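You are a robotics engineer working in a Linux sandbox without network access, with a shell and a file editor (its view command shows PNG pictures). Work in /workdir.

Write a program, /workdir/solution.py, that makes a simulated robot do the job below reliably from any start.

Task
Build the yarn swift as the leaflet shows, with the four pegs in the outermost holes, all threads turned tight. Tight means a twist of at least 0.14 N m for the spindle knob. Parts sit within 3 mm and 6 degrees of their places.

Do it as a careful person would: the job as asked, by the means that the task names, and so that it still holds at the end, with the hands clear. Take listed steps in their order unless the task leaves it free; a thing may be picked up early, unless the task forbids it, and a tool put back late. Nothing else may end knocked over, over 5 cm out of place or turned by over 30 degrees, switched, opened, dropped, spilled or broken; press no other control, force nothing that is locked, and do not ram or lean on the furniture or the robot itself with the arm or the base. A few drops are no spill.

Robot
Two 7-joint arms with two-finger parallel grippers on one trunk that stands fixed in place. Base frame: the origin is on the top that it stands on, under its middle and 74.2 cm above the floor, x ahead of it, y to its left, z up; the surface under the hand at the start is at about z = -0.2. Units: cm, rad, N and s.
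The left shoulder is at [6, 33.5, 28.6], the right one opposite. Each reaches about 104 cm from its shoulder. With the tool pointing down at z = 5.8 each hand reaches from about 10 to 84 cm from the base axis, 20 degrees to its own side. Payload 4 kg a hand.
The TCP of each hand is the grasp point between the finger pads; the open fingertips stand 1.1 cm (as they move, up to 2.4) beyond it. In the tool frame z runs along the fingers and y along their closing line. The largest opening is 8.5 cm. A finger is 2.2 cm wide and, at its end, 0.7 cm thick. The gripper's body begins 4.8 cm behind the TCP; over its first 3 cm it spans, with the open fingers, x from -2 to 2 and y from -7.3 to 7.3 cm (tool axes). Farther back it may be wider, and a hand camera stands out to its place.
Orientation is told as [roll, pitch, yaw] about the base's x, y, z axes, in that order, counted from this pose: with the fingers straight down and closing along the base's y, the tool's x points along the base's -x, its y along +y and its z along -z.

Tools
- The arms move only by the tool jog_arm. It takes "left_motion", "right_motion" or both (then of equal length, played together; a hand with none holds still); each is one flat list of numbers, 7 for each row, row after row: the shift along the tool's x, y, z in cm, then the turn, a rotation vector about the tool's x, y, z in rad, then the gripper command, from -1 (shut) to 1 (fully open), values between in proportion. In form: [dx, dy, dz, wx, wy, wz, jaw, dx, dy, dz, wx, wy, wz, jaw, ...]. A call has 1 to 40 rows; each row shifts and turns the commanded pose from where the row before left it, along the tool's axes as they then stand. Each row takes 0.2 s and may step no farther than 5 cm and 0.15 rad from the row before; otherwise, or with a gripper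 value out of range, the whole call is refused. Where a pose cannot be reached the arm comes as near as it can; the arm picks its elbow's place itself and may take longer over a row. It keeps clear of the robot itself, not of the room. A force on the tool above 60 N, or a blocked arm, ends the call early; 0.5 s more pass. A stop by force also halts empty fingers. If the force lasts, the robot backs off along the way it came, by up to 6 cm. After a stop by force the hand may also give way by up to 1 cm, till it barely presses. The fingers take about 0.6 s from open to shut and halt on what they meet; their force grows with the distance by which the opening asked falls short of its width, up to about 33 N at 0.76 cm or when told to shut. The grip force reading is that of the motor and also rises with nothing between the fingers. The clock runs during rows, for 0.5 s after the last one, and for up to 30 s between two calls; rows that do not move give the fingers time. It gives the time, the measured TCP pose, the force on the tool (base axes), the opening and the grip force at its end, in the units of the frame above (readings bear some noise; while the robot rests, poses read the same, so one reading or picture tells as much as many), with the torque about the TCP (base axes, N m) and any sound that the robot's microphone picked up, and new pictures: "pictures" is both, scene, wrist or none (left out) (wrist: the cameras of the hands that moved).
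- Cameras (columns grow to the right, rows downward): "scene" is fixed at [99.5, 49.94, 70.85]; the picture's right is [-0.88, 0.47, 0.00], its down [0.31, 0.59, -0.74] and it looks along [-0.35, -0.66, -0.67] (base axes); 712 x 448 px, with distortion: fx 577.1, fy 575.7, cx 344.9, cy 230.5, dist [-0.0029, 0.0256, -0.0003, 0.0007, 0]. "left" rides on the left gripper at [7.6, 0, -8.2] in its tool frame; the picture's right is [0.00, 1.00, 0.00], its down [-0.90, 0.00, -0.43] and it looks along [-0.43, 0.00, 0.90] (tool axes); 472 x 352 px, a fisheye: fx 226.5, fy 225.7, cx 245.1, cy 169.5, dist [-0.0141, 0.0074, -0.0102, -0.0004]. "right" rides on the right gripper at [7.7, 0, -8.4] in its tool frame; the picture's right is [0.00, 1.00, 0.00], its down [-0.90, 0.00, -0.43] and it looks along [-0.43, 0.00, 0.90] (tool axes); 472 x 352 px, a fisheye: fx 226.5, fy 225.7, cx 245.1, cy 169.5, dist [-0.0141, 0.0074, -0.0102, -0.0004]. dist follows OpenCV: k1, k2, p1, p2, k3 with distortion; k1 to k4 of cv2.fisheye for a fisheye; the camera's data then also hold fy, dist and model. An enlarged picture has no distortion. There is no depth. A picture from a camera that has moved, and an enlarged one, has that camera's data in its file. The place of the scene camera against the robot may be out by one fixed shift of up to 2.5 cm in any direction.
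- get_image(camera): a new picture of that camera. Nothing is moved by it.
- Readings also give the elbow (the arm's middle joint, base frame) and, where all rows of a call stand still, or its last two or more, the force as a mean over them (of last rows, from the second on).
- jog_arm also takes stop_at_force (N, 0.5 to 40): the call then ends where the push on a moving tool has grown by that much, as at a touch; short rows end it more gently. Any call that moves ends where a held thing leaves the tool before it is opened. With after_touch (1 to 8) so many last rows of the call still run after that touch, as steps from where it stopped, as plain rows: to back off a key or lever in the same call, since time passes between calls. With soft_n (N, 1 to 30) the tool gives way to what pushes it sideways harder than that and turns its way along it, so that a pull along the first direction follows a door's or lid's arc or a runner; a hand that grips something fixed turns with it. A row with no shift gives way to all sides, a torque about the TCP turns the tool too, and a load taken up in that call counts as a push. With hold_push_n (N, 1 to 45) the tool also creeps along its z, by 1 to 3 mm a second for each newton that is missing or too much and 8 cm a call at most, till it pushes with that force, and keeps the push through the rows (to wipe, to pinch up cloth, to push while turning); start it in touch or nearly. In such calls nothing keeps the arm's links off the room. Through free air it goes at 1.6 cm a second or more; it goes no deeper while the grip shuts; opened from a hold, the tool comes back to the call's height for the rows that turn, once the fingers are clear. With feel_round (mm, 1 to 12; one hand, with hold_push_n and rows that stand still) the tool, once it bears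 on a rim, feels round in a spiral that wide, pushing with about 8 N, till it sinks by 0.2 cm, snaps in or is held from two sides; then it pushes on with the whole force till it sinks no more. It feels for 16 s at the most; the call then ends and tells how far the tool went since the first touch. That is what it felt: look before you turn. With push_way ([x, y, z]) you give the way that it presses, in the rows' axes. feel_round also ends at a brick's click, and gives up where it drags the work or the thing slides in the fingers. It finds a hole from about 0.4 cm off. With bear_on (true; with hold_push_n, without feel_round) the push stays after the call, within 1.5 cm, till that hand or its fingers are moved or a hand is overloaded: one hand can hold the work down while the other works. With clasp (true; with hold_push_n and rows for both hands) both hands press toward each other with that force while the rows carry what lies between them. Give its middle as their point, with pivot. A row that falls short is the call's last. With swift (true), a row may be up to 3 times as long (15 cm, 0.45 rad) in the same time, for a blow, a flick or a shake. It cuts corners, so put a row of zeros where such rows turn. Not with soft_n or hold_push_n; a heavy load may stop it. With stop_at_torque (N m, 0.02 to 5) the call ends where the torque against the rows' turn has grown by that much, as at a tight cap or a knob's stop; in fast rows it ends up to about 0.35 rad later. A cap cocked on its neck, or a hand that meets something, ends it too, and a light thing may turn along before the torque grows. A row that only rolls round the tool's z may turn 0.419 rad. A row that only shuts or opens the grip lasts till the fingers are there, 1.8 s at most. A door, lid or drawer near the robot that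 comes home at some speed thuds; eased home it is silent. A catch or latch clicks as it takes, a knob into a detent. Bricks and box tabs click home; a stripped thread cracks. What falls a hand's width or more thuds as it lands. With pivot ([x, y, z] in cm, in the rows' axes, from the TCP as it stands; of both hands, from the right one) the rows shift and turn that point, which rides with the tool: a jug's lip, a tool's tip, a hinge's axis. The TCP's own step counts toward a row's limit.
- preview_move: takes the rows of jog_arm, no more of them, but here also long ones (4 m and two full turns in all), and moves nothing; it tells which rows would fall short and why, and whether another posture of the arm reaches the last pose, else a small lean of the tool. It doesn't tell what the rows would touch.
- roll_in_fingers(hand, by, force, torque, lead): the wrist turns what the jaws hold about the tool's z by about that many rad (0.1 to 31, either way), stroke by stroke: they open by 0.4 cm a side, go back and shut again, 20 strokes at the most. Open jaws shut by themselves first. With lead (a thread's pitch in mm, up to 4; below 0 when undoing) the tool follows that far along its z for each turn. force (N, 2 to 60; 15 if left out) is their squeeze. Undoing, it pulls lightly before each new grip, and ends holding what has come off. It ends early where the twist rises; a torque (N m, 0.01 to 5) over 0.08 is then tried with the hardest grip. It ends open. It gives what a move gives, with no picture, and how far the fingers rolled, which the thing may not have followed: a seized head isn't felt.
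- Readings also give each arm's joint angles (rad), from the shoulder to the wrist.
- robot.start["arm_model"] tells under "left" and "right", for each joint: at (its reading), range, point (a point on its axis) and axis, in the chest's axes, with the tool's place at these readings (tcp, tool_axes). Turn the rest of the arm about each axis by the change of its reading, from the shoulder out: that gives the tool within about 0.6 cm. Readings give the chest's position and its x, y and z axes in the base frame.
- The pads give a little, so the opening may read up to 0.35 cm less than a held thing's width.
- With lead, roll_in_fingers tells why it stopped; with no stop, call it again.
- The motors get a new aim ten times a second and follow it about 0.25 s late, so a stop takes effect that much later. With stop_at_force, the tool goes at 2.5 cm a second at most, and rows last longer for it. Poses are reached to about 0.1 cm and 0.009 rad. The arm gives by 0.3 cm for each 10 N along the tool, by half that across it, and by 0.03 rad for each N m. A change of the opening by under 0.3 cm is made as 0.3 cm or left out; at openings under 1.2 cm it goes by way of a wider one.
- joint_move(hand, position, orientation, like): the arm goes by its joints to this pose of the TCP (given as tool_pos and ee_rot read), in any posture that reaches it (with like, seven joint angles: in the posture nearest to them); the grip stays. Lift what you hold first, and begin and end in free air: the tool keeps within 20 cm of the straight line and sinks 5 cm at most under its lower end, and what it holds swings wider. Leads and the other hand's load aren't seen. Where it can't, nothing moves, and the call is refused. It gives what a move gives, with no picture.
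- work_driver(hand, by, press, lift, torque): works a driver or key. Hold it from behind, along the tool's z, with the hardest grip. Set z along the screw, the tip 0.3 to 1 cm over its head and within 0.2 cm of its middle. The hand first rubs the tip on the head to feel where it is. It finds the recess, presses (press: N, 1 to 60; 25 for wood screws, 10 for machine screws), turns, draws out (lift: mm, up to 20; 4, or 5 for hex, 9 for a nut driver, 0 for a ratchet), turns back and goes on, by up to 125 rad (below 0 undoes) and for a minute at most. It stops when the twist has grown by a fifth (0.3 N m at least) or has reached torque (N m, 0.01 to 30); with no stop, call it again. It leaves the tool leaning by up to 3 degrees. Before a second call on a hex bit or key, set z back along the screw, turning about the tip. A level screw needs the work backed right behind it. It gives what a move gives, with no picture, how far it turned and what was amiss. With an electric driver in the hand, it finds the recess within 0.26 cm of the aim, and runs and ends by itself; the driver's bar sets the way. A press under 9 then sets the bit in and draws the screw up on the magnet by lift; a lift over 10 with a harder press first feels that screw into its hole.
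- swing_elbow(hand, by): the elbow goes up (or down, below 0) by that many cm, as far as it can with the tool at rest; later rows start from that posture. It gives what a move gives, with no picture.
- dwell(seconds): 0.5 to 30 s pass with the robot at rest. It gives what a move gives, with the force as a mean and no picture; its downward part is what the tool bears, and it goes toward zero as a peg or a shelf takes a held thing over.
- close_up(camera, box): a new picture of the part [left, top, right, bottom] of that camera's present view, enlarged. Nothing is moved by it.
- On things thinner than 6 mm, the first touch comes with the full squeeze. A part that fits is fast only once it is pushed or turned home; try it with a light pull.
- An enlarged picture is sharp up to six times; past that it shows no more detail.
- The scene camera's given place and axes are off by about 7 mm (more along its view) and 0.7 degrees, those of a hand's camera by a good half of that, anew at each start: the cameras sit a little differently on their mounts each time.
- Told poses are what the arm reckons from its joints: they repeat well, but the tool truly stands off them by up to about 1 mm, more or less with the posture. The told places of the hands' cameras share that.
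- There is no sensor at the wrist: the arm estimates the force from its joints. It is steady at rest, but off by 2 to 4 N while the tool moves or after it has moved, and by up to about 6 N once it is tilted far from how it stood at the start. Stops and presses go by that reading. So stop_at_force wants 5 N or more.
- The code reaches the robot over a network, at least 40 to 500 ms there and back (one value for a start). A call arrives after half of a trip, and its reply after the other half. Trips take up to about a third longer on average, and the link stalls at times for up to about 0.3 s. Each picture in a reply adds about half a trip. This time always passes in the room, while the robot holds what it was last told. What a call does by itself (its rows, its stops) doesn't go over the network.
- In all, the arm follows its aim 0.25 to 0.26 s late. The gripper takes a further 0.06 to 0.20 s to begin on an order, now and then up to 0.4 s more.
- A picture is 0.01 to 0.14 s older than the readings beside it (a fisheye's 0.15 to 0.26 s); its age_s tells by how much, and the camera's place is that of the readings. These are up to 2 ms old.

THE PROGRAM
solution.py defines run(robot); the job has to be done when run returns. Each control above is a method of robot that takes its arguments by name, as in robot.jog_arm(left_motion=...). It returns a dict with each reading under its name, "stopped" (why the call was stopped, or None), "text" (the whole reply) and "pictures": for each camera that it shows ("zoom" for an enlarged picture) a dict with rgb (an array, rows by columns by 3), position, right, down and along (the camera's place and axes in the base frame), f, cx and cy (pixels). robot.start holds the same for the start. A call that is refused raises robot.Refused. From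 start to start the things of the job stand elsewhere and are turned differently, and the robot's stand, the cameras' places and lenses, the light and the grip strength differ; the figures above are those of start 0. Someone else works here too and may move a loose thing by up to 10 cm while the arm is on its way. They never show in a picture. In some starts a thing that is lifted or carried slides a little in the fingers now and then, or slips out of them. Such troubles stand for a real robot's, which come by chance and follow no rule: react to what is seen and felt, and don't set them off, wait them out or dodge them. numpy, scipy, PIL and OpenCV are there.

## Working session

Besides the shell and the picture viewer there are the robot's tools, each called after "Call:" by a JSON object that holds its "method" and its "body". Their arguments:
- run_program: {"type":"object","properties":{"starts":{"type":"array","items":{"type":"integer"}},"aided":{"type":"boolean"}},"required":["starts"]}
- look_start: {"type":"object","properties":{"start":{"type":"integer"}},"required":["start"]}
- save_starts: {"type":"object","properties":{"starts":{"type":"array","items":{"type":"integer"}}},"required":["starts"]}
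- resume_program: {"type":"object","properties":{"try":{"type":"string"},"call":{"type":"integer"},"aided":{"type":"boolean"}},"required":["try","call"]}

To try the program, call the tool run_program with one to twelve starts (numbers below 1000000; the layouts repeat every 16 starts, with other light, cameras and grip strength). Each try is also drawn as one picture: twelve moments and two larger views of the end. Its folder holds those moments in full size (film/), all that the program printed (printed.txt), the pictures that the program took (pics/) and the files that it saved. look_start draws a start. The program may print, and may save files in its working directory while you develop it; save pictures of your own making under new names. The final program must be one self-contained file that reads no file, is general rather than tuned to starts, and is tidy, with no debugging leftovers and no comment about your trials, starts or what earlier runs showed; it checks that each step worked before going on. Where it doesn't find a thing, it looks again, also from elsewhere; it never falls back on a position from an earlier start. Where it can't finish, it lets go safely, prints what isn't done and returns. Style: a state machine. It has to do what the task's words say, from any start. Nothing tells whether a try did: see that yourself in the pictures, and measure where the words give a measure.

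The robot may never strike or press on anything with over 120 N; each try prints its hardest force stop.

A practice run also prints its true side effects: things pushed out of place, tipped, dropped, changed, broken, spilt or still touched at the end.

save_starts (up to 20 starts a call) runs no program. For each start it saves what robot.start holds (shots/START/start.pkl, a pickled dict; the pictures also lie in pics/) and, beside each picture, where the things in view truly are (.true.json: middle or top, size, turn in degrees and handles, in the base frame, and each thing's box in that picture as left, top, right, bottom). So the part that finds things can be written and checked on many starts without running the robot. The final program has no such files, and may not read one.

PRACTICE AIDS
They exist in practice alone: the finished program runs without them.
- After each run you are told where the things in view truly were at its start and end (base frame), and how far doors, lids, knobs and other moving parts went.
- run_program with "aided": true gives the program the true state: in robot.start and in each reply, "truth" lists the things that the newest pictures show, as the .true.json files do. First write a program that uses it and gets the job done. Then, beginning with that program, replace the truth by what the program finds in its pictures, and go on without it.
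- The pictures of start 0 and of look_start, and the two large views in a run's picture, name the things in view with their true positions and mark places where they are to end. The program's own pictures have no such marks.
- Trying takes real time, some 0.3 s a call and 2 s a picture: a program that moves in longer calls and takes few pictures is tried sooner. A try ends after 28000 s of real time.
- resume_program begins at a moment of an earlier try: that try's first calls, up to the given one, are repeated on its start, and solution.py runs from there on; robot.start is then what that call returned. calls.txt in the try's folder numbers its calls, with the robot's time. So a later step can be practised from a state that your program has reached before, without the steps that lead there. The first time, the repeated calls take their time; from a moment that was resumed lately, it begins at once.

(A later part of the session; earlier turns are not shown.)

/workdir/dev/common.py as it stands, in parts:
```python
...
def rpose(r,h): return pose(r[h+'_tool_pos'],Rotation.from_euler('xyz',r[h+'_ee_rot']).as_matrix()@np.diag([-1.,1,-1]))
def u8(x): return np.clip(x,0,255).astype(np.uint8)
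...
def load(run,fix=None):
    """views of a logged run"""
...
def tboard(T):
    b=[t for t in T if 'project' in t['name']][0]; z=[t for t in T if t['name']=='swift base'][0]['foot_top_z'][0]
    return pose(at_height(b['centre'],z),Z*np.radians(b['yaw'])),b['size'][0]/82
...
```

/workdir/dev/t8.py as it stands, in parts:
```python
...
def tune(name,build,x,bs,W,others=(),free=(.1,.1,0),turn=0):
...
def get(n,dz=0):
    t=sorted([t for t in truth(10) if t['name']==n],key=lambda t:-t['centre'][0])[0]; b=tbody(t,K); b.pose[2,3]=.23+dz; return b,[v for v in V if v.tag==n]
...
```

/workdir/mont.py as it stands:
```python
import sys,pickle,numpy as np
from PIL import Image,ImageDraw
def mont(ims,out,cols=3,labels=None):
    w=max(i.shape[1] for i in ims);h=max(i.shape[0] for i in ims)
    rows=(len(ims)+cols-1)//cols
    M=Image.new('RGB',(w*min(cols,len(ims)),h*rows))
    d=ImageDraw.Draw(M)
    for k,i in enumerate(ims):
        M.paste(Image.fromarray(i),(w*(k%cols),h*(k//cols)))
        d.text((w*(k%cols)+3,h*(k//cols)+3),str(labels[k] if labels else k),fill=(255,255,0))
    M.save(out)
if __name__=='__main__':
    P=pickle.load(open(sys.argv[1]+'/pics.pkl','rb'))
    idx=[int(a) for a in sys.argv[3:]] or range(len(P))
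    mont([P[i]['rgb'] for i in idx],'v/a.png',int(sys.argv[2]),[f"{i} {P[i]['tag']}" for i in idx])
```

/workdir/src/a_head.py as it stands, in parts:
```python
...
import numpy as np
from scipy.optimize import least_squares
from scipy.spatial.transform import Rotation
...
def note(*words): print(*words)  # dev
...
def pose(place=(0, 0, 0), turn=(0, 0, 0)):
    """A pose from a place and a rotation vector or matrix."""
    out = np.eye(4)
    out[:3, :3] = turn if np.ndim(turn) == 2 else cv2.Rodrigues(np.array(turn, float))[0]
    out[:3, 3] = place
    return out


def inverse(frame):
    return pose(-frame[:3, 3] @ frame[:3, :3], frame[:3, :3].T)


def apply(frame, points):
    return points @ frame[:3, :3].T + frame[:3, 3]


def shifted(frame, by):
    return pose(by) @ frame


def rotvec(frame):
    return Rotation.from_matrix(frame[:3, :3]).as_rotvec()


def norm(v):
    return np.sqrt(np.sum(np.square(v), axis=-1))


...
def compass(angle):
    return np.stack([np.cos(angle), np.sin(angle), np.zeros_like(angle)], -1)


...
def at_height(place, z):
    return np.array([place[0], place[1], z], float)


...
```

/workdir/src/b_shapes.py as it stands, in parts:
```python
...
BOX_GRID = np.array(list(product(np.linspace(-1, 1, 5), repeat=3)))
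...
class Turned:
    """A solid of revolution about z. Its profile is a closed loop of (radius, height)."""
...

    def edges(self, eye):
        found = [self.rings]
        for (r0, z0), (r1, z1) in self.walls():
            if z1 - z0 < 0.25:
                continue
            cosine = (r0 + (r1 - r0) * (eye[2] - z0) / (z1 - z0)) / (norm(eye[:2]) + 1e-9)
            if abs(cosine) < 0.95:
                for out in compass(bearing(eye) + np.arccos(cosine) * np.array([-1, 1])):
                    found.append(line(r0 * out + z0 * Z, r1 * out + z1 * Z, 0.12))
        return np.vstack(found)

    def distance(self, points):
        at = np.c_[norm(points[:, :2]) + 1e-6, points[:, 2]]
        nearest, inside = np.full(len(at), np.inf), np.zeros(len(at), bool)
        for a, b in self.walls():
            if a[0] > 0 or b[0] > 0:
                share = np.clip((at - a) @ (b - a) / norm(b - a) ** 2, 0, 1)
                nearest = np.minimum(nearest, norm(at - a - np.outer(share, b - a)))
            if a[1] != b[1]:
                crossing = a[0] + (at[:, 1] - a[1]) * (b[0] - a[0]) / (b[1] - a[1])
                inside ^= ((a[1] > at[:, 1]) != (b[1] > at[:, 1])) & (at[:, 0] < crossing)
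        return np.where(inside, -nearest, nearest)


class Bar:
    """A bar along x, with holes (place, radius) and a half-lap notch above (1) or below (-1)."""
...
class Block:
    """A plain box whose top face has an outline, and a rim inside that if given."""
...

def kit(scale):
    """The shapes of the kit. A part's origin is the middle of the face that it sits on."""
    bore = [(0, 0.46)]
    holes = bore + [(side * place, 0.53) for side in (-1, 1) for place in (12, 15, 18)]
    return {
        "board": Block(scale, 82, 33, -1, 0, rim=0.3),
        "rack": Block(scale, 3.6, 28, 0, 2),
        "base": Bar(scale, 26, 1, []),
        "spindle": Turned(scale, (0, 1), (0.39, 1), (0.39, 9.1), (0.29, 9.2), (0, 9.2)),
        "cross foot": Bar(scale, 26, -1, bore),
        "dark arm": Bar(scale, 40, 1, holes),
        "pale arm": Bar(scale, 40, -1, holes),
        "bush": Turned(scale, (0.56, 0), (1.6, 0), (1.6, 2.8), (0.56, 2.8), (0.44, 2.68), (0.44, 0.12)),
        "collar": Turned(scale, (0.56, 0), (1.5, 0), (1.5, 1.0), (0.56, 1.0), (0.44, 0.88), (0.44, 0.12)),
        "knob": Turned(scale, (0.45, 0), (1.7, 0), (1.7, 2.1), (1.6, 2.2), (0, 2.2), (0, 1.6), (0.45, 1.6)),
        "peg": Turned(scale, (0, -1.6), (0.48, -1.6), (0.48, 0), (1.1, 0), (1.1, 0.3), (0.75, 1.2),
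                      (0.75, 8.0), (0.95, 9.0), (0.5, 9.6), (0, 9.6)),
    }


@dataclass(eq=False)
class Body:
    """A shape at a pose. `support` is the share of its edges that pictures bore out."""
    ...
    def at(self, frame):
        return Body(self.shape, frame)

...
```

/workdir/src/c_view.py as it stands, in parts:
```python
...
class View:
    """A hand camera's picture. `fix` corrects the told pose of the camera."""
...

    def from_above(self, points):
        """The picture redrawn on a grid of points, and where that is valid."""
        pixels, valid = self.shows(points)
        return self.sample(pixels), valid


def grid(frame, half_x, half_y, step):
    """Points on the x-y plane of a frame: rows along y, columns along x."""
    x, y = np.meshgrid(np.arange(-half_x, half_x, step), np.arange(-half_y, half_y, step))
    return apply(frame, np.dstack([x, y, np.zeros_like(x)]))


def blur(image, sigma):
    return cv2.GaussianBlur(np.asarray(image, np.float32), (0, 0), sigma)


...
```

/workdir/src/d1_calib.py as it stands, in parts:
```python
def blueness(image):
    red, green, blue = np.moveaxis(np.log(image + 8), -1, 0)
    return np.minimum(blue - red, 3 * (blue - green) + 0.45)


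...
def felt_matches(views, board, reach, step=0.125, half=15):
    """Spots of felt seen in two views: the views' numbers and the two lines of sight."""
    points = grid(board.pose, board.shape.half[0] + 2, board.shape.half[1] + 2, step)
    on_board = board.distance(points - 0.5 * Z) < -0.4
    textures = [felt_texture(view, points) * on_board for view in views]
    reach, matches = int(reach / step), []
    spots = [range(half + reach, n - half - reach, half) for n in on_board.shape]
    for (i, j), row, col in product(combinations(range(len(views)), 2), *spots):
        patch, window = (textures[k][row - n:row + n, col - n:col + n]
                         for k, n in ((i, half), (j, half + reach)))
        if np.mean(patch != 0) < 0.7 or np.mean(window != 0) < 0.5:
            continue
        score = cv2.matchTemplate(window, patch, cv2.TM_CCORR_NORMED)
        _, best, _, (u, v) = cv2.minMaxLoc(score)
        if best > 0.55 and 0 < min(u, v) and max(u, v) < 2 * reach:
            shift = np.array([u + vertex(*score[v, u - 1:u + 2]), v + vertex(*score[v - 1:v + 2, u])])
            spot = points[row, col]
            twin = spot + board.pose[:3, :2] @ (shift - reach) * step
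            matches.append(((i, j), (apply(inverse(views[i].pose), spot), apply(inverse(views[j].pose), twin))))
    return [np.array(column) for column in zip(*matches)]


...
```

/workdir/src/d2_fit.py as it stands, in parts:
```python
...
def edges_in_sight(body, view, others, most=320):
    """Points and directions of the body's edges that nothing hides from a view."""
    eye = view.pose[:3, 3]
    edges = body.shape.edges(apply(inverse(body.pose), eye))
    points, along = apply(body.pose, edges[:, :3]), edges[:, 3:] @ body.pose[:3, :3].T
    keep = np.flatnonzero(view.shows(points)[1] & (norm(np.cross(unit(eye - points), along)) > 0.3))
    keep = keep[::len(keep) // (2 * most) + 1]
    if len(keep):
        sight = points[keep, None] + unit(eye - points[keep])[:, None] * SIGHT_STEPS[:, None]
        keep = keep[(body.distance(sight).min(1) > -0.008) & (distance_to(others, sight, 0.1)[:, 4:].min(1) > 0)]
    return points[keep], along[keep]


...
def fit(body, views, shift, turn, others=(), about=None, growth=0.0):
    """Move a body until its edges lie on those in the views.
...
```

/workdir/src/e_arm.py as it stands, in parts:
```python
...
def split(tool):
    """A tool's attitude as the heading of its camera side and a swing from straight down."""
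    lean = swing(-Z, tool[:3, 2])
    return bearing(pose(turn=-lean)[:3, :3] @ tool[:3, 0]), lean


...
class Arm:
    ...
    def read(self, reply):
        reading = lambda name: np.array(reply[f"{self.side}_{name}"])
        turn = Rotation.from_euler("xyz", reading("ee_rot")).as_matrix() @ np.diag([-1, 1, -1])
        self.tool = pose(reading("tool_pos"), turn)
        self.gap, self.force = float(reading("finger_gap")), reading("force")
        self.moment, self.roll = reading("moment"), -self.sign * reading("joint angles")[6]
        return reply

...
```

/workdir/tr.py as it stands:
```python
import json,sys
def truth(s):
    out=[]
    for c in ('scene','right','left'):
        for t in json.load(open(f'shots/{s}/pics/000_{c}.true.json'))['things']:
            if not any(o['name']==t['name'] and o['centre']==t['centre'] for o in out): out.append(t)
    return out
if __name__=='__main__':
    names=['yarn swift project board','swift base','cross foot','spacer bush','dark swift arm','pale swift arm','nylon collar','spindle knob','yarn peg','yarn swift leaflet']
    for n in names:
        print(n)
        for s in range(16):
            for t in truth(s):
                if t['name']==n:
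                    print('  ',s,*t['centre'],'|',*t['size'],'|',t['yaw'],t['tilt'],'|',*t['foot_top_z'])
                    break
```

View /workdir/v/a.png

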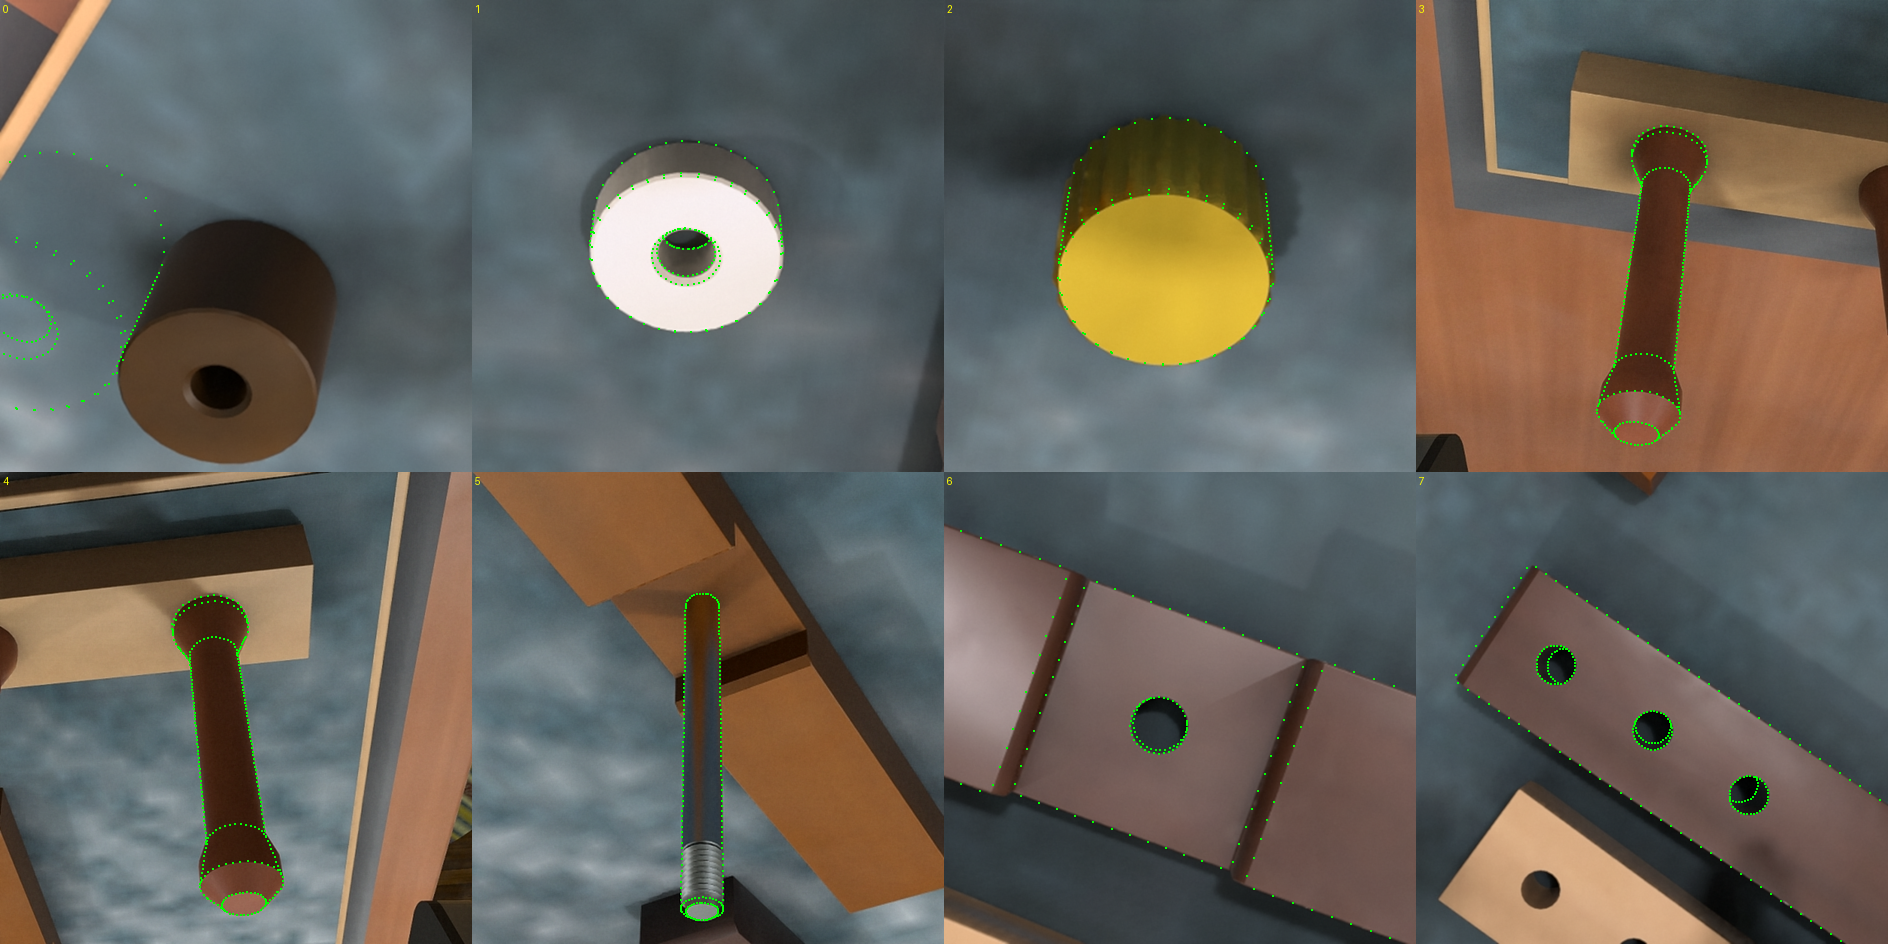

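```bash
cd /workdir && python3 - <<'EOF'
p='/workdir/src/b_shapes.py'; s=open(p).read()
a=s.index('    bore = [(0, 0.46)]'); b=s.index('@dataclass')
s=s[:a]+'''    bore = [(0, 0.45)]
    holes = bore + [(side * place, 0.5) for side in (-1, 1) for place in (12, 15, 18)]

    def sleeve(radius, height):
        return Turned(scale, (0.55, 0), (radius, 0), (radius, height - 0.04), (radius - 0.04, height),
                      (0.55, height), (0.45, height - 0.1), (0.45, 0.1))

    return {
        "board": Block(scale, 82, 33, -1, 0, rim=0.3),
        "rack": Block(scale, 3.6, 27, 0, 2),
        "base": Bar(scale, 26, 1, []),
        "spindle": Turned(scale, (0, 1), (0.4, 1), (0.4, 9.1), (0.295, 9.2), (0, 9.2)),
        "cross foot": Bar(scale, 26, -1, bore),
        "dark arm": Bar(scale, 40, 1, holes),
        "pale arm": Bar(scale, 40, -1, holes),
        "bush": sleeve(1.6, 2.8),
        "collar": sleeve(1.5, 1.0),
        "knob": Turned(scale, (0.45, 0), (1.66, 0), (1.66, 2.14), (1.6, 2.2), (0, 2.2), (0, 1.6), (0.45, 1.6)),
        "peg": Turned(scale, (0, -1.6), (0.37, -1.6), (0.47, -1.5), (0.47, 0), (1.1, 0), (1.1, 0.3),
                      (0.7, 1.25), (0.7, 7.9), (0.95, 9.05), (0.5, 9.6), (0, 9.6)),
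    }


'''+s[b:]
open(p,'w').write(s)
s=open('/workdir/dev/t8.py').read()
s=s[:s.index('ims=[]')]+'''
b,W=get('spacer bush'); b=max((fit(b.at(shifted(b.pose,2*compass(a))),W[:1],(.5,.5,0),0) for a in np.arange(0,6.2,.5)),key=lambda b:b.support); print(b.place,b.support)
tune('bush',lambda x:Turned(s,(x[0],0),(x[1],0),(x[1],2.8-.04),(x[1]-.04,2.8),(x[0],2.8),(x[2],2.8-x[3]),(x[2],x[3])),[.55,1.6,.45,.1],[b],W[:1])
W=[v for v in V if v.tag=='survey']
f=fit(Body(K['board'],B),W,.2,(0,0,.01)); print(f.place,f.support, fit(f,W,.1,(0,0,.01),growth=.01).growth,s)
ims=[]
for v,z in ((W[4],0),(W[4],2*s),([v for v in V if v.tag=='yarn peg'][1],0),([v for v in V if v.tag=='yarn peg'][1],2*s)):
    im=u8(v.from_above(grid(f.pose@pose((37*s,-10*s,z),Z*np.pi/2),8*s,5*s,s/50))[0]).copy(); im[::50,::2]=im[::2,::50]=(0,0,255); ims.append(im)
mont(ims,'v/a.png',2)
'''
open('/workdir/dev/t9.py','w').write(s)
EOF
python3 dev/t9.py
```

```text
calib 361 [ 0.015 -0.19  -0.116] [1.37  5.891 4.291] 0.25266301898777094 0.021102582254783897
calib 296 [ 0.454  0.047 -0.314] [ 7.329 -4.013  1.003] 0.18000225478607862 0.02063381709652745
[69.207 -2.166  0.23 ] 0.5774876992920707
bush [0.545 1.58  0.445 0.11 ] [np.float64(0.72)]
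[58.431 -2.269  0.082] 0.4998214052315253 0.9982789156820127 0.9365853658536585
```

View /workdir/v/a.png

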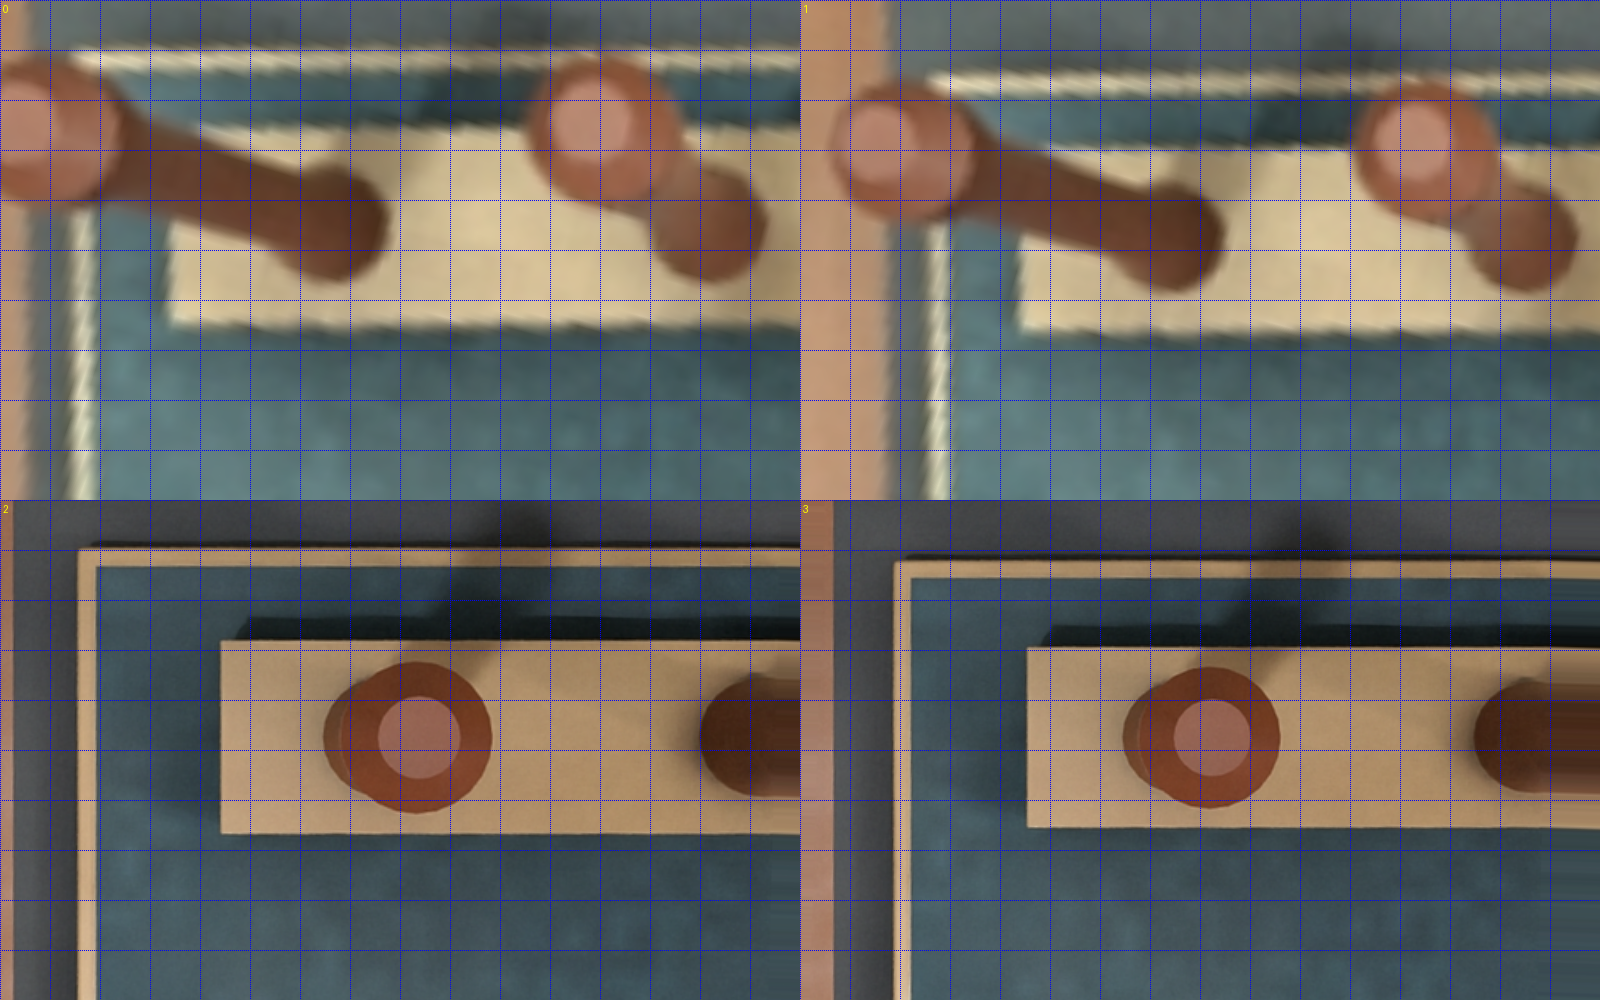

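```bash
cd /workdir && python3 - <<'EOF'
p='/workdir/src/b_shapes.py'; s=open(p).read()
s=s.replace('''def kit(scale):''','''class Group:
    """Bodies that move as one."""

    def __init__(self, *bodies):
        self.bodies = bodies
        corners = np.vstack([apply(b.pose, b.shape.middle + b.shape.half * BOX_GRID) for b in bodies])
        self.half = np.ptp(corners, axis=0) / 2
        self.middle = corners.min(0) + self.half

    def edges(self, eye):
        return np.vstack([body.edges(eye) for body in self.bodies])

    def distance(self, points):
        return np.min([body.distance(points) for body in self.bodies], axis=0)


def kit(scale):''')
s=s.replace('''    return {
        "board": Block(scale, 82, 33, -1, 0, rim=0.3),
        "rack": Block(scale, 3.6, 27, 0, 2),
        "base": Bar(scale, 26, 1, []),
        "spindle": Turned(scale, (0, 1), (0.4, 1), (0.4, 9.1), (0.295, 9.2), (0, 9.2)),
''','''    rack = Body(Block(scale, 3.6, 27, 0, 2), pose(37.25 * scale * X))
    spindle = Turned(scale, (0, 1), (0.4, 1), (0.4, 9.1), (0.295, 9.2), (0, 9.2))
    return {
        "board": Group(Body(Block(scale, 82, 33, -1, 0, rim=0.4), pose()), rack),
        "base": Group(Body(Bar(scale, 26, 1, []), pose()), Body(spindle, pose())),
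        "spindle": spindle,
''')
s=s.replace('''    def distance(self, points):
        local =''','''    def edges(self, eye):
        local = self.shape.edges(apply(inverse(self.pose), eye))
        return np.c_[apply(self.pose, local[:, :3]), local[:, 3:] @ self.pose[:3, :3].T]

    def distance(self, points):
        local =''')
s=s.replace("sleeve(1.6, 2.8)","sleeve(1.59, 2.8)")
open(p,'w').write(s)
p='/workdir/src/d2_fit.py'; s=open(p).read()
s=s.replace('''    edges = body.shape.edges(apply(inverse(body.pose), eye))
    points, along = apply(body.pose, edges[:, :3]), edges[:, 3:] @ body.pose[:3, :3].T
''','''    points, along = np.hsplit(body.edges(eye), 2)
''')
open(p,'w').write(s)
p='/workdir/src/d1_calib.py'; s=open(p).read()
s=s.replace("on_board = board.distance(points - 0.5 * Z) < -0.4","on_board = board.distance(points - 0.45 * Z) < -0.35")
open(p,'w').write(s)
EOF
cat > src/d3_find.py <<'EOF'
# ---------------------------------------------------------------- finding things

def size_board(frame, scale, views, doubts, height_doubt):
    """Fit the board's pose and size, trusting the last result more each round."""
    for doubt in doubts:
        board = fit(Body(kit(scale)["board"], frame), views, (doubt, doubt, height_doubt),
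                    (0, 0, doubt / 40), about=frame, growth=doubt / 40)
        frame, scale = board.pose, scale * board.growth
    return Body(kit(scale)["board"], frame, board.support), scale


def find_board(views):
    """The board and the kit's scale, from the blue of its felt and its pale rim."""
    boxes = []
    for yaw in np.arange(0, np.pi, 0.05):
        points = grid(pose((55, 0, 0.5), yaw * Z), 80, 60, 1.0)
        blue, count = np.zeros((2, *points.shape[:2]), np.float32)
        for view in views:
            image, valid = view.from_above(points)
            blue += valid * np.clip(blueness(image) - 0.05, -0.25, 0.2)
            count += valid
        inner, outer = (cv2.blur(blue / np.maximum(count, 1), size) for size in ((77, 31), (87, 41)))
        score = 2 * inner - outer
        boxes.append((score.max(), yaw, points.reshape(-1, 3)[score.argmax()]))
    _, yaw, middle = max(boxes)
    guesses = [pose(middle, (yaw + flip) * Z) @ pose((x, y, 0))
               for flip, x, y in product((0, np.pi), (-4, 0, 4), (-2.5, 0, 2.5))]
    sized = [size_board(guess, 0.97, views, (1.5, 0.7), 0.3) for guess in guesses]
    board, scale = max(sized, key=lambda found: found[0].support)
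    return size_board(board.pose, scale, views, (0.7, 0.4), 0.3)


EOF
cat > dev/t10.py <<'EOF'
exec(open('/workdir/dev/common.py').read())
for st in sorted(int(p.split('/')[-1]) for p in glob.glob('shots/*')):
    d=pickle.load(open(f'shots/{st}/start.pkl','rb')); B,s=tboard(truth(st))
    V=[View(d['pictures'][h],np.eye(4),rpose(d,h),8.5) for h in('left','right')]
    t=time.time(); b,k=find_board(V); e=inverse(B)@b.pose
    print(st,e[:3,3].round(1),round(rotvec(e)[2],3),round(k/s,3),round(b.support,2),round(time.time()-t,1))
EOF
python3 dev/t10.py
```

```text
0 [-71.2  -6.3  -1.2] 0.024 0.916 0.35 2.0
1 [-84.1   4.7   0.3] 0.819 1.02 0.15 1.4
2 [-51.2 -54.8   0.2] 0.418 1.049 0.17 1.1
3 [-92.8  20.6   0.2] 3.133 1.127 0.27 1.7
4 [-84.9  22.7  -0. ] 3.11 1.079 0.32 1.5
5 [-85.3  20.6   0.4] 3.141 1.062 0.32 1.5
6 [-79.8  -2.2   0. ] -3.131 1.022 0.37 1.7
7 [-97.   12.   -0.1] -2.561 1.019 0.17 1.3
8 [-93.3  14.2   0.4] -2.855 0.981 0.15 1.7
9 [-87.5  13.8  -0.3] -2.851 1.006 0.21 1.7
10 [-82.3   4.2   0.3] 0.744 1.025 0.14 1.4
11 [-84.3   3.6   0.5] 0.799 1.006 0.16 1.3
12 [-88.3  27.1   0.2] 3.065 1.059 0.21 1.4
13 [-89.1  20.6  -0.2] 0.141 1.015 0.22 1.3
14 [-88.4   8.2  -0.2] 0.511 1.002 0.13 1.3
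15 [-83.4  19.8   0.1] 3.132 0.992 0.21 1.4
16 [ 94.5 -59.8  -0.1] -1.397 1.054 0.24 1.5
17 [-50.7  30.7   0.5] 1.008 1.012 0.13 1.4
18 [-79.9  19.5   0.4] -3.139 1.073 0.4 1.2
19 [-80.4  12.3   0.5] -2.245 1.0 0.17 1.3
20 [-85.4  20.1   0.5] 3.141 1.092 0.25 1.4
21 [-84.2  21.9   0.3] 3.126 1.046 0.29 1.3
22 [-81.3   3.1  -0.1] 0.746 0.996 0.14 1.4
23 [-67.2  -2.9  -0.1] -3.139 1.073 0.28 2.1
24 [-86.9  17.3   0.7] 0.08 1.0 0.19 1.5
25 [-67.9  40.4  -0.3] 2.295 0.962 0.23 1.9
26 [-86.2   4.6   0.5] 0.803 1.074 0.14 1.4
27 [-86.6   0.8   0.1] 0.737 0.993 0.14 1.4
28 [-45.3 -58.7  -0.2] -2.521 1.066 0.22 1.2
29 [-3.8  0.4  0.9] 3.136 0.978 0.36 2.6
30 [-87.8  10.5  -0.3] 0.428 1.037 0.17 1.4
31 [-86.    3.8   0.4] 0.828 1.033 0.15 1.4
41 [-89.4  11.3  -0.3] 0.177 0.96 0.2 1.9
57 [-89.4  11.   -0.9] 0.182 0.952 0.23 1.7
73 [-84.2  13.2  -0.3] 0.181 0.977 0.18 1.6
89 [-90.7   7.3   0.1] 0.321 0.988 0.2 1.8
```

```bash
cd /workdir && cat > dev/t11.py <<'EOF'
exec(open('/workdir/dev/common.py').read())
ims=[];R=[]
for st in sorted(int(p.split('/')[-1]) for p in glob.glob('shots/*')):
    d=pickle.load(open(f'shots/{st}/start.pkl','rb')); B,s=tboard(truth(st))
    for h in('left','right'):
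        v=View(d['pictures'][h],np.eye(4),rpose(d,h),8.5)
        im,ok=v.from_above(grid(B,36,14,.5)); c=np.log(im[ok]+8); 
        R.append([np.median(c[:,2]-c[:,0]),np.median(c[:,1]-c[:,0]),np.median(c[:,2]-c[:,1]),np.median(im[ok])])
        if st<12 and h=='right':
            im,ok=v.from_above(grid(B,80,50,.4)); ims.append(u8(im*ok[...,None]))
print(np.percentile(R,[0,10,50,90,100],axis=0))
mont(ims,'v/a.png',4)
EOF
python3 dev/t11.py
```

```text
[[ -0.063  -0.012  -0.067  80.938]
 [  0.025   0.042  -0.047 100.042]
 [  0.103   0.087   0.02  120.035]
 [  0.191   0.143   0.074 143.387]
 [  0.271   0.217   0.122 176.317]]
```

View /workdir/v/a.png

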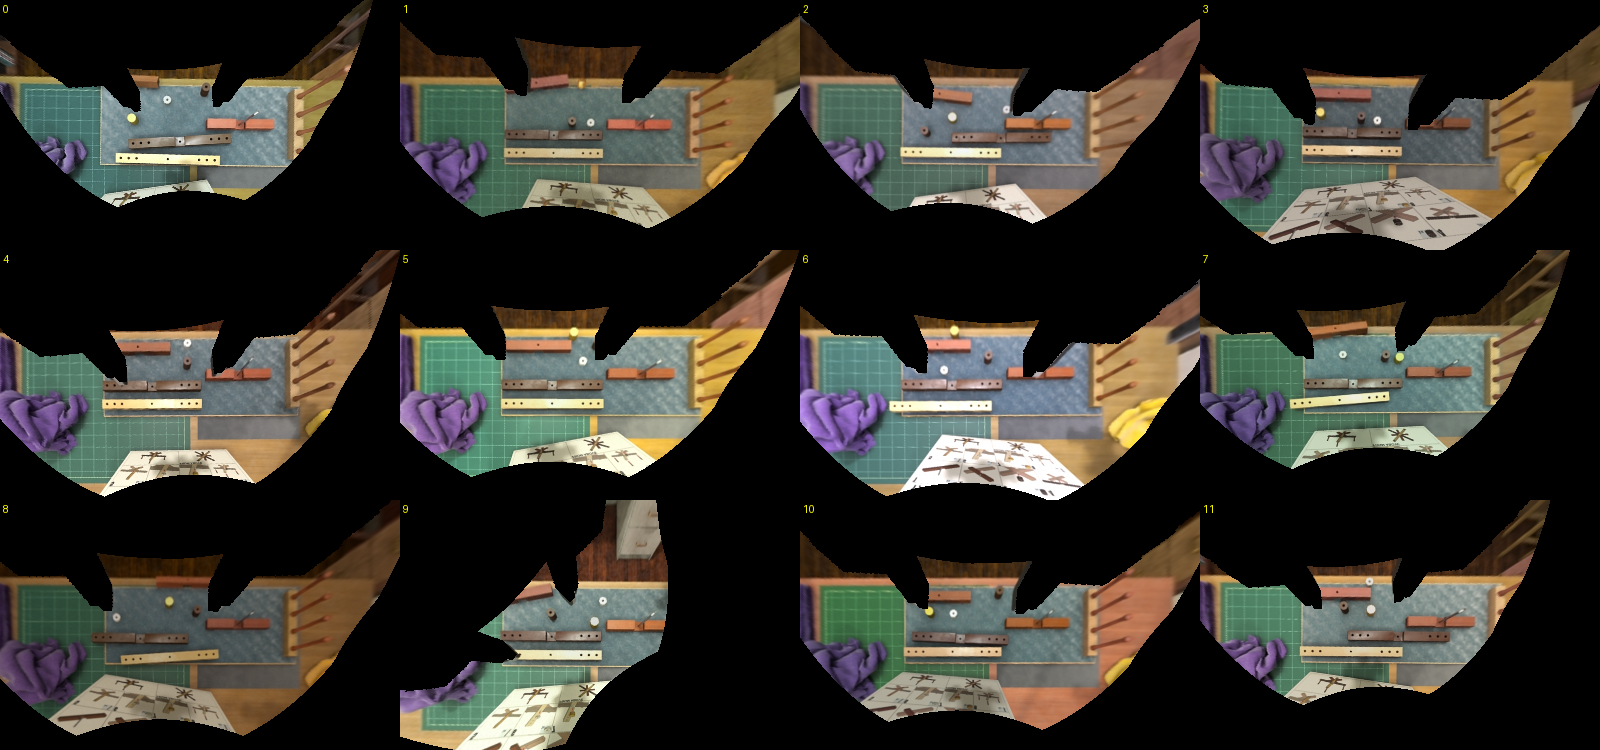

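```bash
cd /workdir && sed -i 's/^from scipy.optimize/from scipy import fft\nfrom scipy.optimize/' src/a_head.py && cat > src/d3_find.py <<'EOF'
# ---------------------------------------------------------------- finding things

def edge_field(views, points):
    """Edges that the views show on a level grid, as complex numbers at twice their angle."""
    field, total = 0, 1e-3
    for view in views:
        image, valid = view.from_above(points)
        smooth = blur(np.sqrt(image + 12), 0.7)
        slope = cv2.Sobel(smooth, -1, 1, 0) + 1j * cv2.Sobel(smooth, -1, 0, 1)
        doubled = -np.sum(slope ** 2, axis=-1)
        weight = cv2.erode(valid.astype(np.uint8), np.ones((5, 5))) * view.merit(points)
        field, total = field + weight * doubled / (np.abs(doubled) + 12), total + weight
    return field / total


def match_outlines(bodies, views, area, half_size, step, count):
    """Shift bodies (one shape, variously turned) to where their outlines suit the views best."""
    outlines = []
    for body in bodies:
        edges = body.edges(body.middle + (0.1, 0, 300))
        edges = edges[::len(edges) // 500 + 1]
        outlines.append(edges[body.distance(edges[:, None, :3] + np.outer((0.1, 0.9, 1.5), Z)).min(1) > 0.02])
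    points = grid(shifted(area, np.median(outlines[0][:, 2]) * Z), *half_size, step)
    size = [fft.next_fast_len(n + int(norm(bodies[0].shape.half) / step)) for n in points.shape[:2]]
    soften = np.exp(-20 * np.add.outer(fft.fftfreq(size[0]) ** 2, fft.fftfreq(size[1]) ** 2))
    spectrum = (fft.fft2(edge_field(views, points), size) * soften).astype(np.complex64)
    best, which = np.zeros(points.shape[:2], np.float32), np.zeros(points.shape[:2], int)
    for number, edges in enumerate(outlines):
        template = np.zeros(size, np.complex64)
        cells = np.round(edges[:, :2] / step).astype(int)
        np.add.at(template, (cells[:, 1], cells[:, 0]), (edges[:, 3] + 1j * edges[:, 4]) ** 2 / len(edges))
        score = fft.ifft2(spectrum * fft.fft2(template).conj()).real[:best.shape[0], :best.shape[1]]
        which[score > best] = number
        best = np.maximum(best, score)
    rows, cols = np.nonzero((best == cv2.dilate(best, np.ones((9, 9)))) & (best > 0))
    peaks = sorted(zip(best[rows, cols], rows, cols), reverse=True)[:count]
    return [(which[row, col], pose(at_height(points[row, col], area[2, 3]), area[:3, :3])
             @ bodies[which[row, col]].pose, score) for score, row, col in peaks]


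def size_board(frame, scale, views, doubts, height_doubt):
    """Fit the board's pose and size, trusting the last result more each round."""
    for doubt in doubts:
        board = fit(Body(kit(scale)["board"], frame), views, (doubt, doubt, height_doubt),
                    (0, 0, doubt / 40), about=frame, growth=doubt / 40)
        frame, scale = board.pose, scale * board.growth
    return Body(kit(scale)["board"], frame, board.support), scale


def find_board(views):
    """The board and the kit's scale."""
    scales, yaws = (0.91, 0.935, 0.96, 0.985, 1.01), np.arange(0, np.pi, 0.025)
    bodies = [Body(shape, pose(turn=yaw * Z)) for shape in (kit(s)["board"] for s in scales) for yaw in yaws]
    found = []
    for number, frame, score in match_outlines(bodies, views, pose((52, 0, 0.5)), (50, 70), 0.5, 6):
        for flip in (0, np.pi):
            found.append(size_board(frame @ pose(turn=flip * Z), scales[number // len(yaws)], views, (1.0, 0.7), 0.4))
            found[-1][0].score = score  # dev
    note([(round(float(b.score), 2), round(float(b.support), 2)) for b, _ in found])  # dev
    return max(found, key=lambda pair: pair[0].support)


EOF
python3 - <<'EOF'
p='/workdir/src/c_view.py'; s=open(p).read()
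s=s.replace('''    def from_above(''','''    def merit(self, points):
        """Greater where the points are seen from near and from straight above."""
        sight = self.pose[:3, 3] - points
        return 30 * np.maximum(sight[..., 2], 0) ** 3 / norm(sight) ** 4

    def from_above(''')
open(p,'w').write(s)
EOF
python3 dev/t10.py | paste - - | sed 's/0\././g; s/, / /g'
```

```text
[(.53 .54) (.53 .47) (.35 .46) (.35 .29) (.33 .47) (.33 .29) (.33 .26) (.33 .17) (.3 .47) (.3 .31) (.29 .27) (.29 .2)]	0 [-.3  .6  1.1] .008 .967 .54 2.4
[(.48 .46) (.48 .38) (.44 .4) (.44 .34) (.32 .38) (.32 .29) (.31 .37) (.31 .33) (.29 .36) (.29 .25) (.28 .34) (.28 .25)]	1 [-.1  .8  1. ] -.001 .979 .46 2.4
[(.47 .51) (.47 .47) (.33 .54) (.33 .32) (.3 .47) (.3 .3) (.28 .46) (.28 .27) (.27 .28) (.27 .4) (.26 .22) (.26 .27)]	2 [-23.4 -27.7  -1.6] 1.583 1.099 .54 2.4
[(.47 .43) (.47 .43) (.32 .47) (.32 .37) (.29 .44) (.29 .36) (.28 .48) (.28 .35) (.28 .44) (.28 .29) (.28 .22) (.28 .23)]	3 [-54.2  17.6  -. ] -1.561 .957 .48 2.3
[(.46 .46) (.46 .46) (.29 .46) (.29 .43) (.28 .39) (.28 .43) (.28 .39) (.28 .29) (.26 .4) (.26 .4) (.24 .39) (.24 .24)]	4 [-21.8  47.8   1. ] -1.576 .989 .46 2.2
[(.57 .6) (.57 .5) (.32 .48) (.32 .32) (.31 .21) (.31 .19) (.29 .47) (.29 .33) (.28 .49) (.28 .28) (.27 .49) (.27 .39)]	5 [.3 .1 .2] -.006 .985 .6 2.3
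[(.49 .48) (.49 .45) (.3 .51) (.3 .33) (.28 .46) (.28 .28) (.25 .3) (.25 .29) (.24 .4) (.24 .29) (.24 .51) (.24 .35)]	6 [-17.1  5.1   .3] -1.573 1.032 .51 2.3
[(.48 .57) (.48 .47) (.31 .5) (.31 .32) (.29 .52) (.29 .34) (.29 .36) (.29 .3) (.28 .47) (.28 .28) (.28 .42) (.28 .28)]	7 [-.3 -.5  .2] -.002 1.011 .57 2.3
[(.47 .48) (.47 .4) (.27 .44) (.27 .35) (.27 .52) (.27 .37) (.26 .44) (.26 .24) (.26 .44) (.26 .33) (.25 .42) (.25 .23)]	8 [-52.2  17.1   .7] -1.578 .935 .52 2.3
[(.23 .46) (.23 .29) (.23 .5) (.23 .44) (.22 .44) (.22 .43) (.22 .32) (.22 .19) (.21 .4) (.21 .29) (.21 .43) (.21 .33)]	9 [-1.  .  .] .004 1.02 .5 2.2
[(.51 .55) (.51 .44) (.48 .49) (.48 .45) (.44 .44) (.44 .44) (.36 .4) (.36 .26) (.33 .47) (.33 .36) (.32 .4) (.32 .25)]	10 [-.9 -.6 -. ] .002 1.015 .55 2.5
[(.57 .56) (.57 .47) (.31 .48) (.31 .3) (.29 .42) (.29 .33) (.27 .39) (.27 .29) (.27 .46) (.27 .29) (.27 .45) (.27 .28)]	11 [-.1 -.3  .6] .007 .992 .56 2.2
[(.52 .48) (.52 .43) (.28 .34) (.28 .33) (.28 .34) (.28 .25) (.27 .35) (.27 .25) (.27 .35) (.27 .25) (.26 .26) (.26 .3)]	12 [-1.  -.9 -.8] -.006 1.03 .48 2.3
[(.49 .58) (.49 .49) (.32 .44) (.32 .33) (.29 .46) (.29 .3) (.29 .46) (.29 .3) (.29 .48) (.29 .4) (.28 .26) (.28 .24)]	13 [-.2  .4 -.3] -.004 1.008 .58 2.3
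[(.5 .52) (.5 .37) (.32 .5) (.32 .34) (.31 .49) (.31 .29) (.28 .41) (.28 .39) (.28 .39) (.28 .3) (.28 .46) (.28 .33)]	14 [.1 .2 .9] -.015 .98 .52 2.1
[(.52 .61) (.52 .48) (.27 .5) (.27 .33) (.27 .47) (.27 .33) (.26 .49) (.26 .32) (.26 .32) (.26 .23) (.24 .32) (.24 .24)]	15 [.7 .3 1. ] -.01 .97 .61 2.3
[(.54 .46) (.54 .38) (.4 .32) (.4 .26) (.36 .39) (.36 .26) (.3 .36) (.3 .24) (.29 .27) (.29 .16) (.28 .36) (.28 .29)]	16 [-.1 -.6 -.7] .01 1.008 .46 2.3
[(.47 .46) (.47 .37) (.46 .48) (.46 .38) (.42 .38) (.42 .4) (.35 .34) (.35 .31) (.34 .44) (.34 .25) (.34 .44) (.34 .25)]	17 [-.4 -.3 -1.2] .001 1.017 .48 2.5
[(.46 .51) (.46 .44) (.33 .41) (.33 .32) (.32 .42) (.32 .31) (.31 .44) (.31 .32) (.27 .22) (.27 .24) (.27 .34) (.27 .29)]	18 [-.3 -.4 -1. ] .021 1.027 .51 2.4
[(.34 .46) (.34 .39) (.32 .43) (.32 .33) (.29 .4) (.29 .26) (.27 .44) (.27 .4) (.26 .34) (.26 .28) (.25 .31) (.25 .29)]	19 [.2 .1 .5] .002 1.006 .46 2.3
[(.54 .59) (.54 .48) (.28 .49) (.28 .41) (.27 .45) (.27 .42) (.27 .29) (.27 .24) (.25 .44) (.25 .32) (.25 .48) (.25 .29)]	20 [ .1 -.1  .7] .002 .992 .59 2.2
[(.53 .53) (.53 .41) (.31 .2) (.31 .2) (.3 .45) (.3 .32) (.29 .45) (.29 .33) (.26 .45) (.26 .36) (.26 .43) (.26 .36)]	21 [-.7 -.   . ] -.003 1.015 .53 2.2
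[(.48 .49) (.48 .44) (.43 .43) (.43 .46) (.31 .51) (.31 .32) (.3 .45) (.3 .29) (.29 .45) (.29 .26) (.28 .49) (.28 .25)]	22 [-23.  -24.3  -.3] 1.57 1.023 .51 2.3
[(.49 .51) (.49 .37) (.41 .4) (.41 .4) (.32 .49) (.32 .31) (.31 .49) (.31 .3) (.29 .51) (.29 .34) (.28 .41) (.28 .28)]	23 [-.4  .3  1.2] -.008 .986 .51 2.5
[(.48 .44) (.48 .36) (.28 .52) (.28 .43) (.28 .32) (.28 .33) (.28 .35) (.28 .32) (.26 .29) (.26 .23) (.26 .31) (.26 .23)]	24 [-52.3  18.7   .8] -1.571 .979 .52 2.2
[(.34 .59) (.34 .45) (.31 .49) (.31 .47) (.24 .43) (.24 .21) (.24 .49) (.24 .23) (.23 .39) (.23 .3) (.22 .48) (.22 .35)]	25 [.1 .3 .5] -.011 .981 .59 2.4
[(.44 .35) (.44 .39) (.3 .4) (.3 .29) (.27 .28) (.27 .22) (.27 .4) (.27 .2) (.27 .39) (.27 .29) (.26 .36) (.26 .28)]	26 [-21.9 -27.7  -.5] 1.564 1.101 .4 2.3
[(.46 .5) (.46 .41) (.29 .41) (.29 .38) (.28 .43) (.28 .36) (.26 .4) (.26 .26) (.25 .37) (.25 .27) (.23 .36) (.23 .25)]	27 [.1 .6 .7] -.0 .977 .5 2.1
[(.52 .57) (.52 .49) (.29 .45) (.29 .4) (.29 .47) (.29 .26) (.28 .48) (.28 .27) (.28 .28) (.28 .3) (.28 .46) (.28 .27)]	28 [-.5 -.4 -.6] -.01 1.026 .57 2.4
[(.51 .51) (.51 .38) (.48 .49) (.48 .37) (.31 .52) (.31 .33) (.29 .52) (.29 .3) (.28 .55) (.28 .42) (.27 .3) (.27 .42)]	29 [-22.1  47.7  -.6] -1.576 1.05 .55 2.2
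[(.52 .52) (.52 .42) (.32 .4) (.32 .33) (.31 .41) (.31 .33) (.28 .42) (.28 .28) (.27 .37) (.27 .36) (.27 .4) (.27 .36)]	30 [.5 .6 1.5] -.013 .969 .52 2.2
[(.49 .41) (.49 .41) (.29 .49) (.29 .4) (.28 .26) (.28 .21) (.27 .34) (.27 .3) (.27 .3) (.27 .28) (.26 .28) (.26 .38)]	31 [-56.   21.2   .2] -1.595 .954 .49 2.3
[(.38 .4) (.38 .45) (.24 .35) (.24 .32) (.24 .4) (.24 .25) (.24 .35) (.24 .21) (.24 .36) (.24 .21) (.24 .39) (.24 .3)]	41 [-3.8 -.3 -.5] -3.135 1.016 .45 2.3
[(.36 .54) (.36 .42) (.24 .51) (.24 .22) (.23 .34) (.23 .4) (.23 .45) (.23 .21) (.23 .41) (.23 .2) (.23 .51) (.23 .21)]	57 [-.3 -.2 -.7] .009 1.013 .54 2.3
[(.44 .47) (.44 .46) (.24 .45) (.24 .3) (.23 .39) (.23 .28) (.22 .23) (.22 .2) (.22 .43) (.22 .3) (.22 .41) (.22 .26)]	73 [-3.2  .1 -.2] -.0 1.005 .47 2.3
[(.36 .53) (.36 .37) (.28 .39) (.28 .28) (.26 .27) (.26 .26) (.26 .47) (.26 .28) (.26 .43) (.26 .27) (.26 .47) (.26 .28)]	89 [ .7 -1.   1.7] .007 .965 .53 2.2
```

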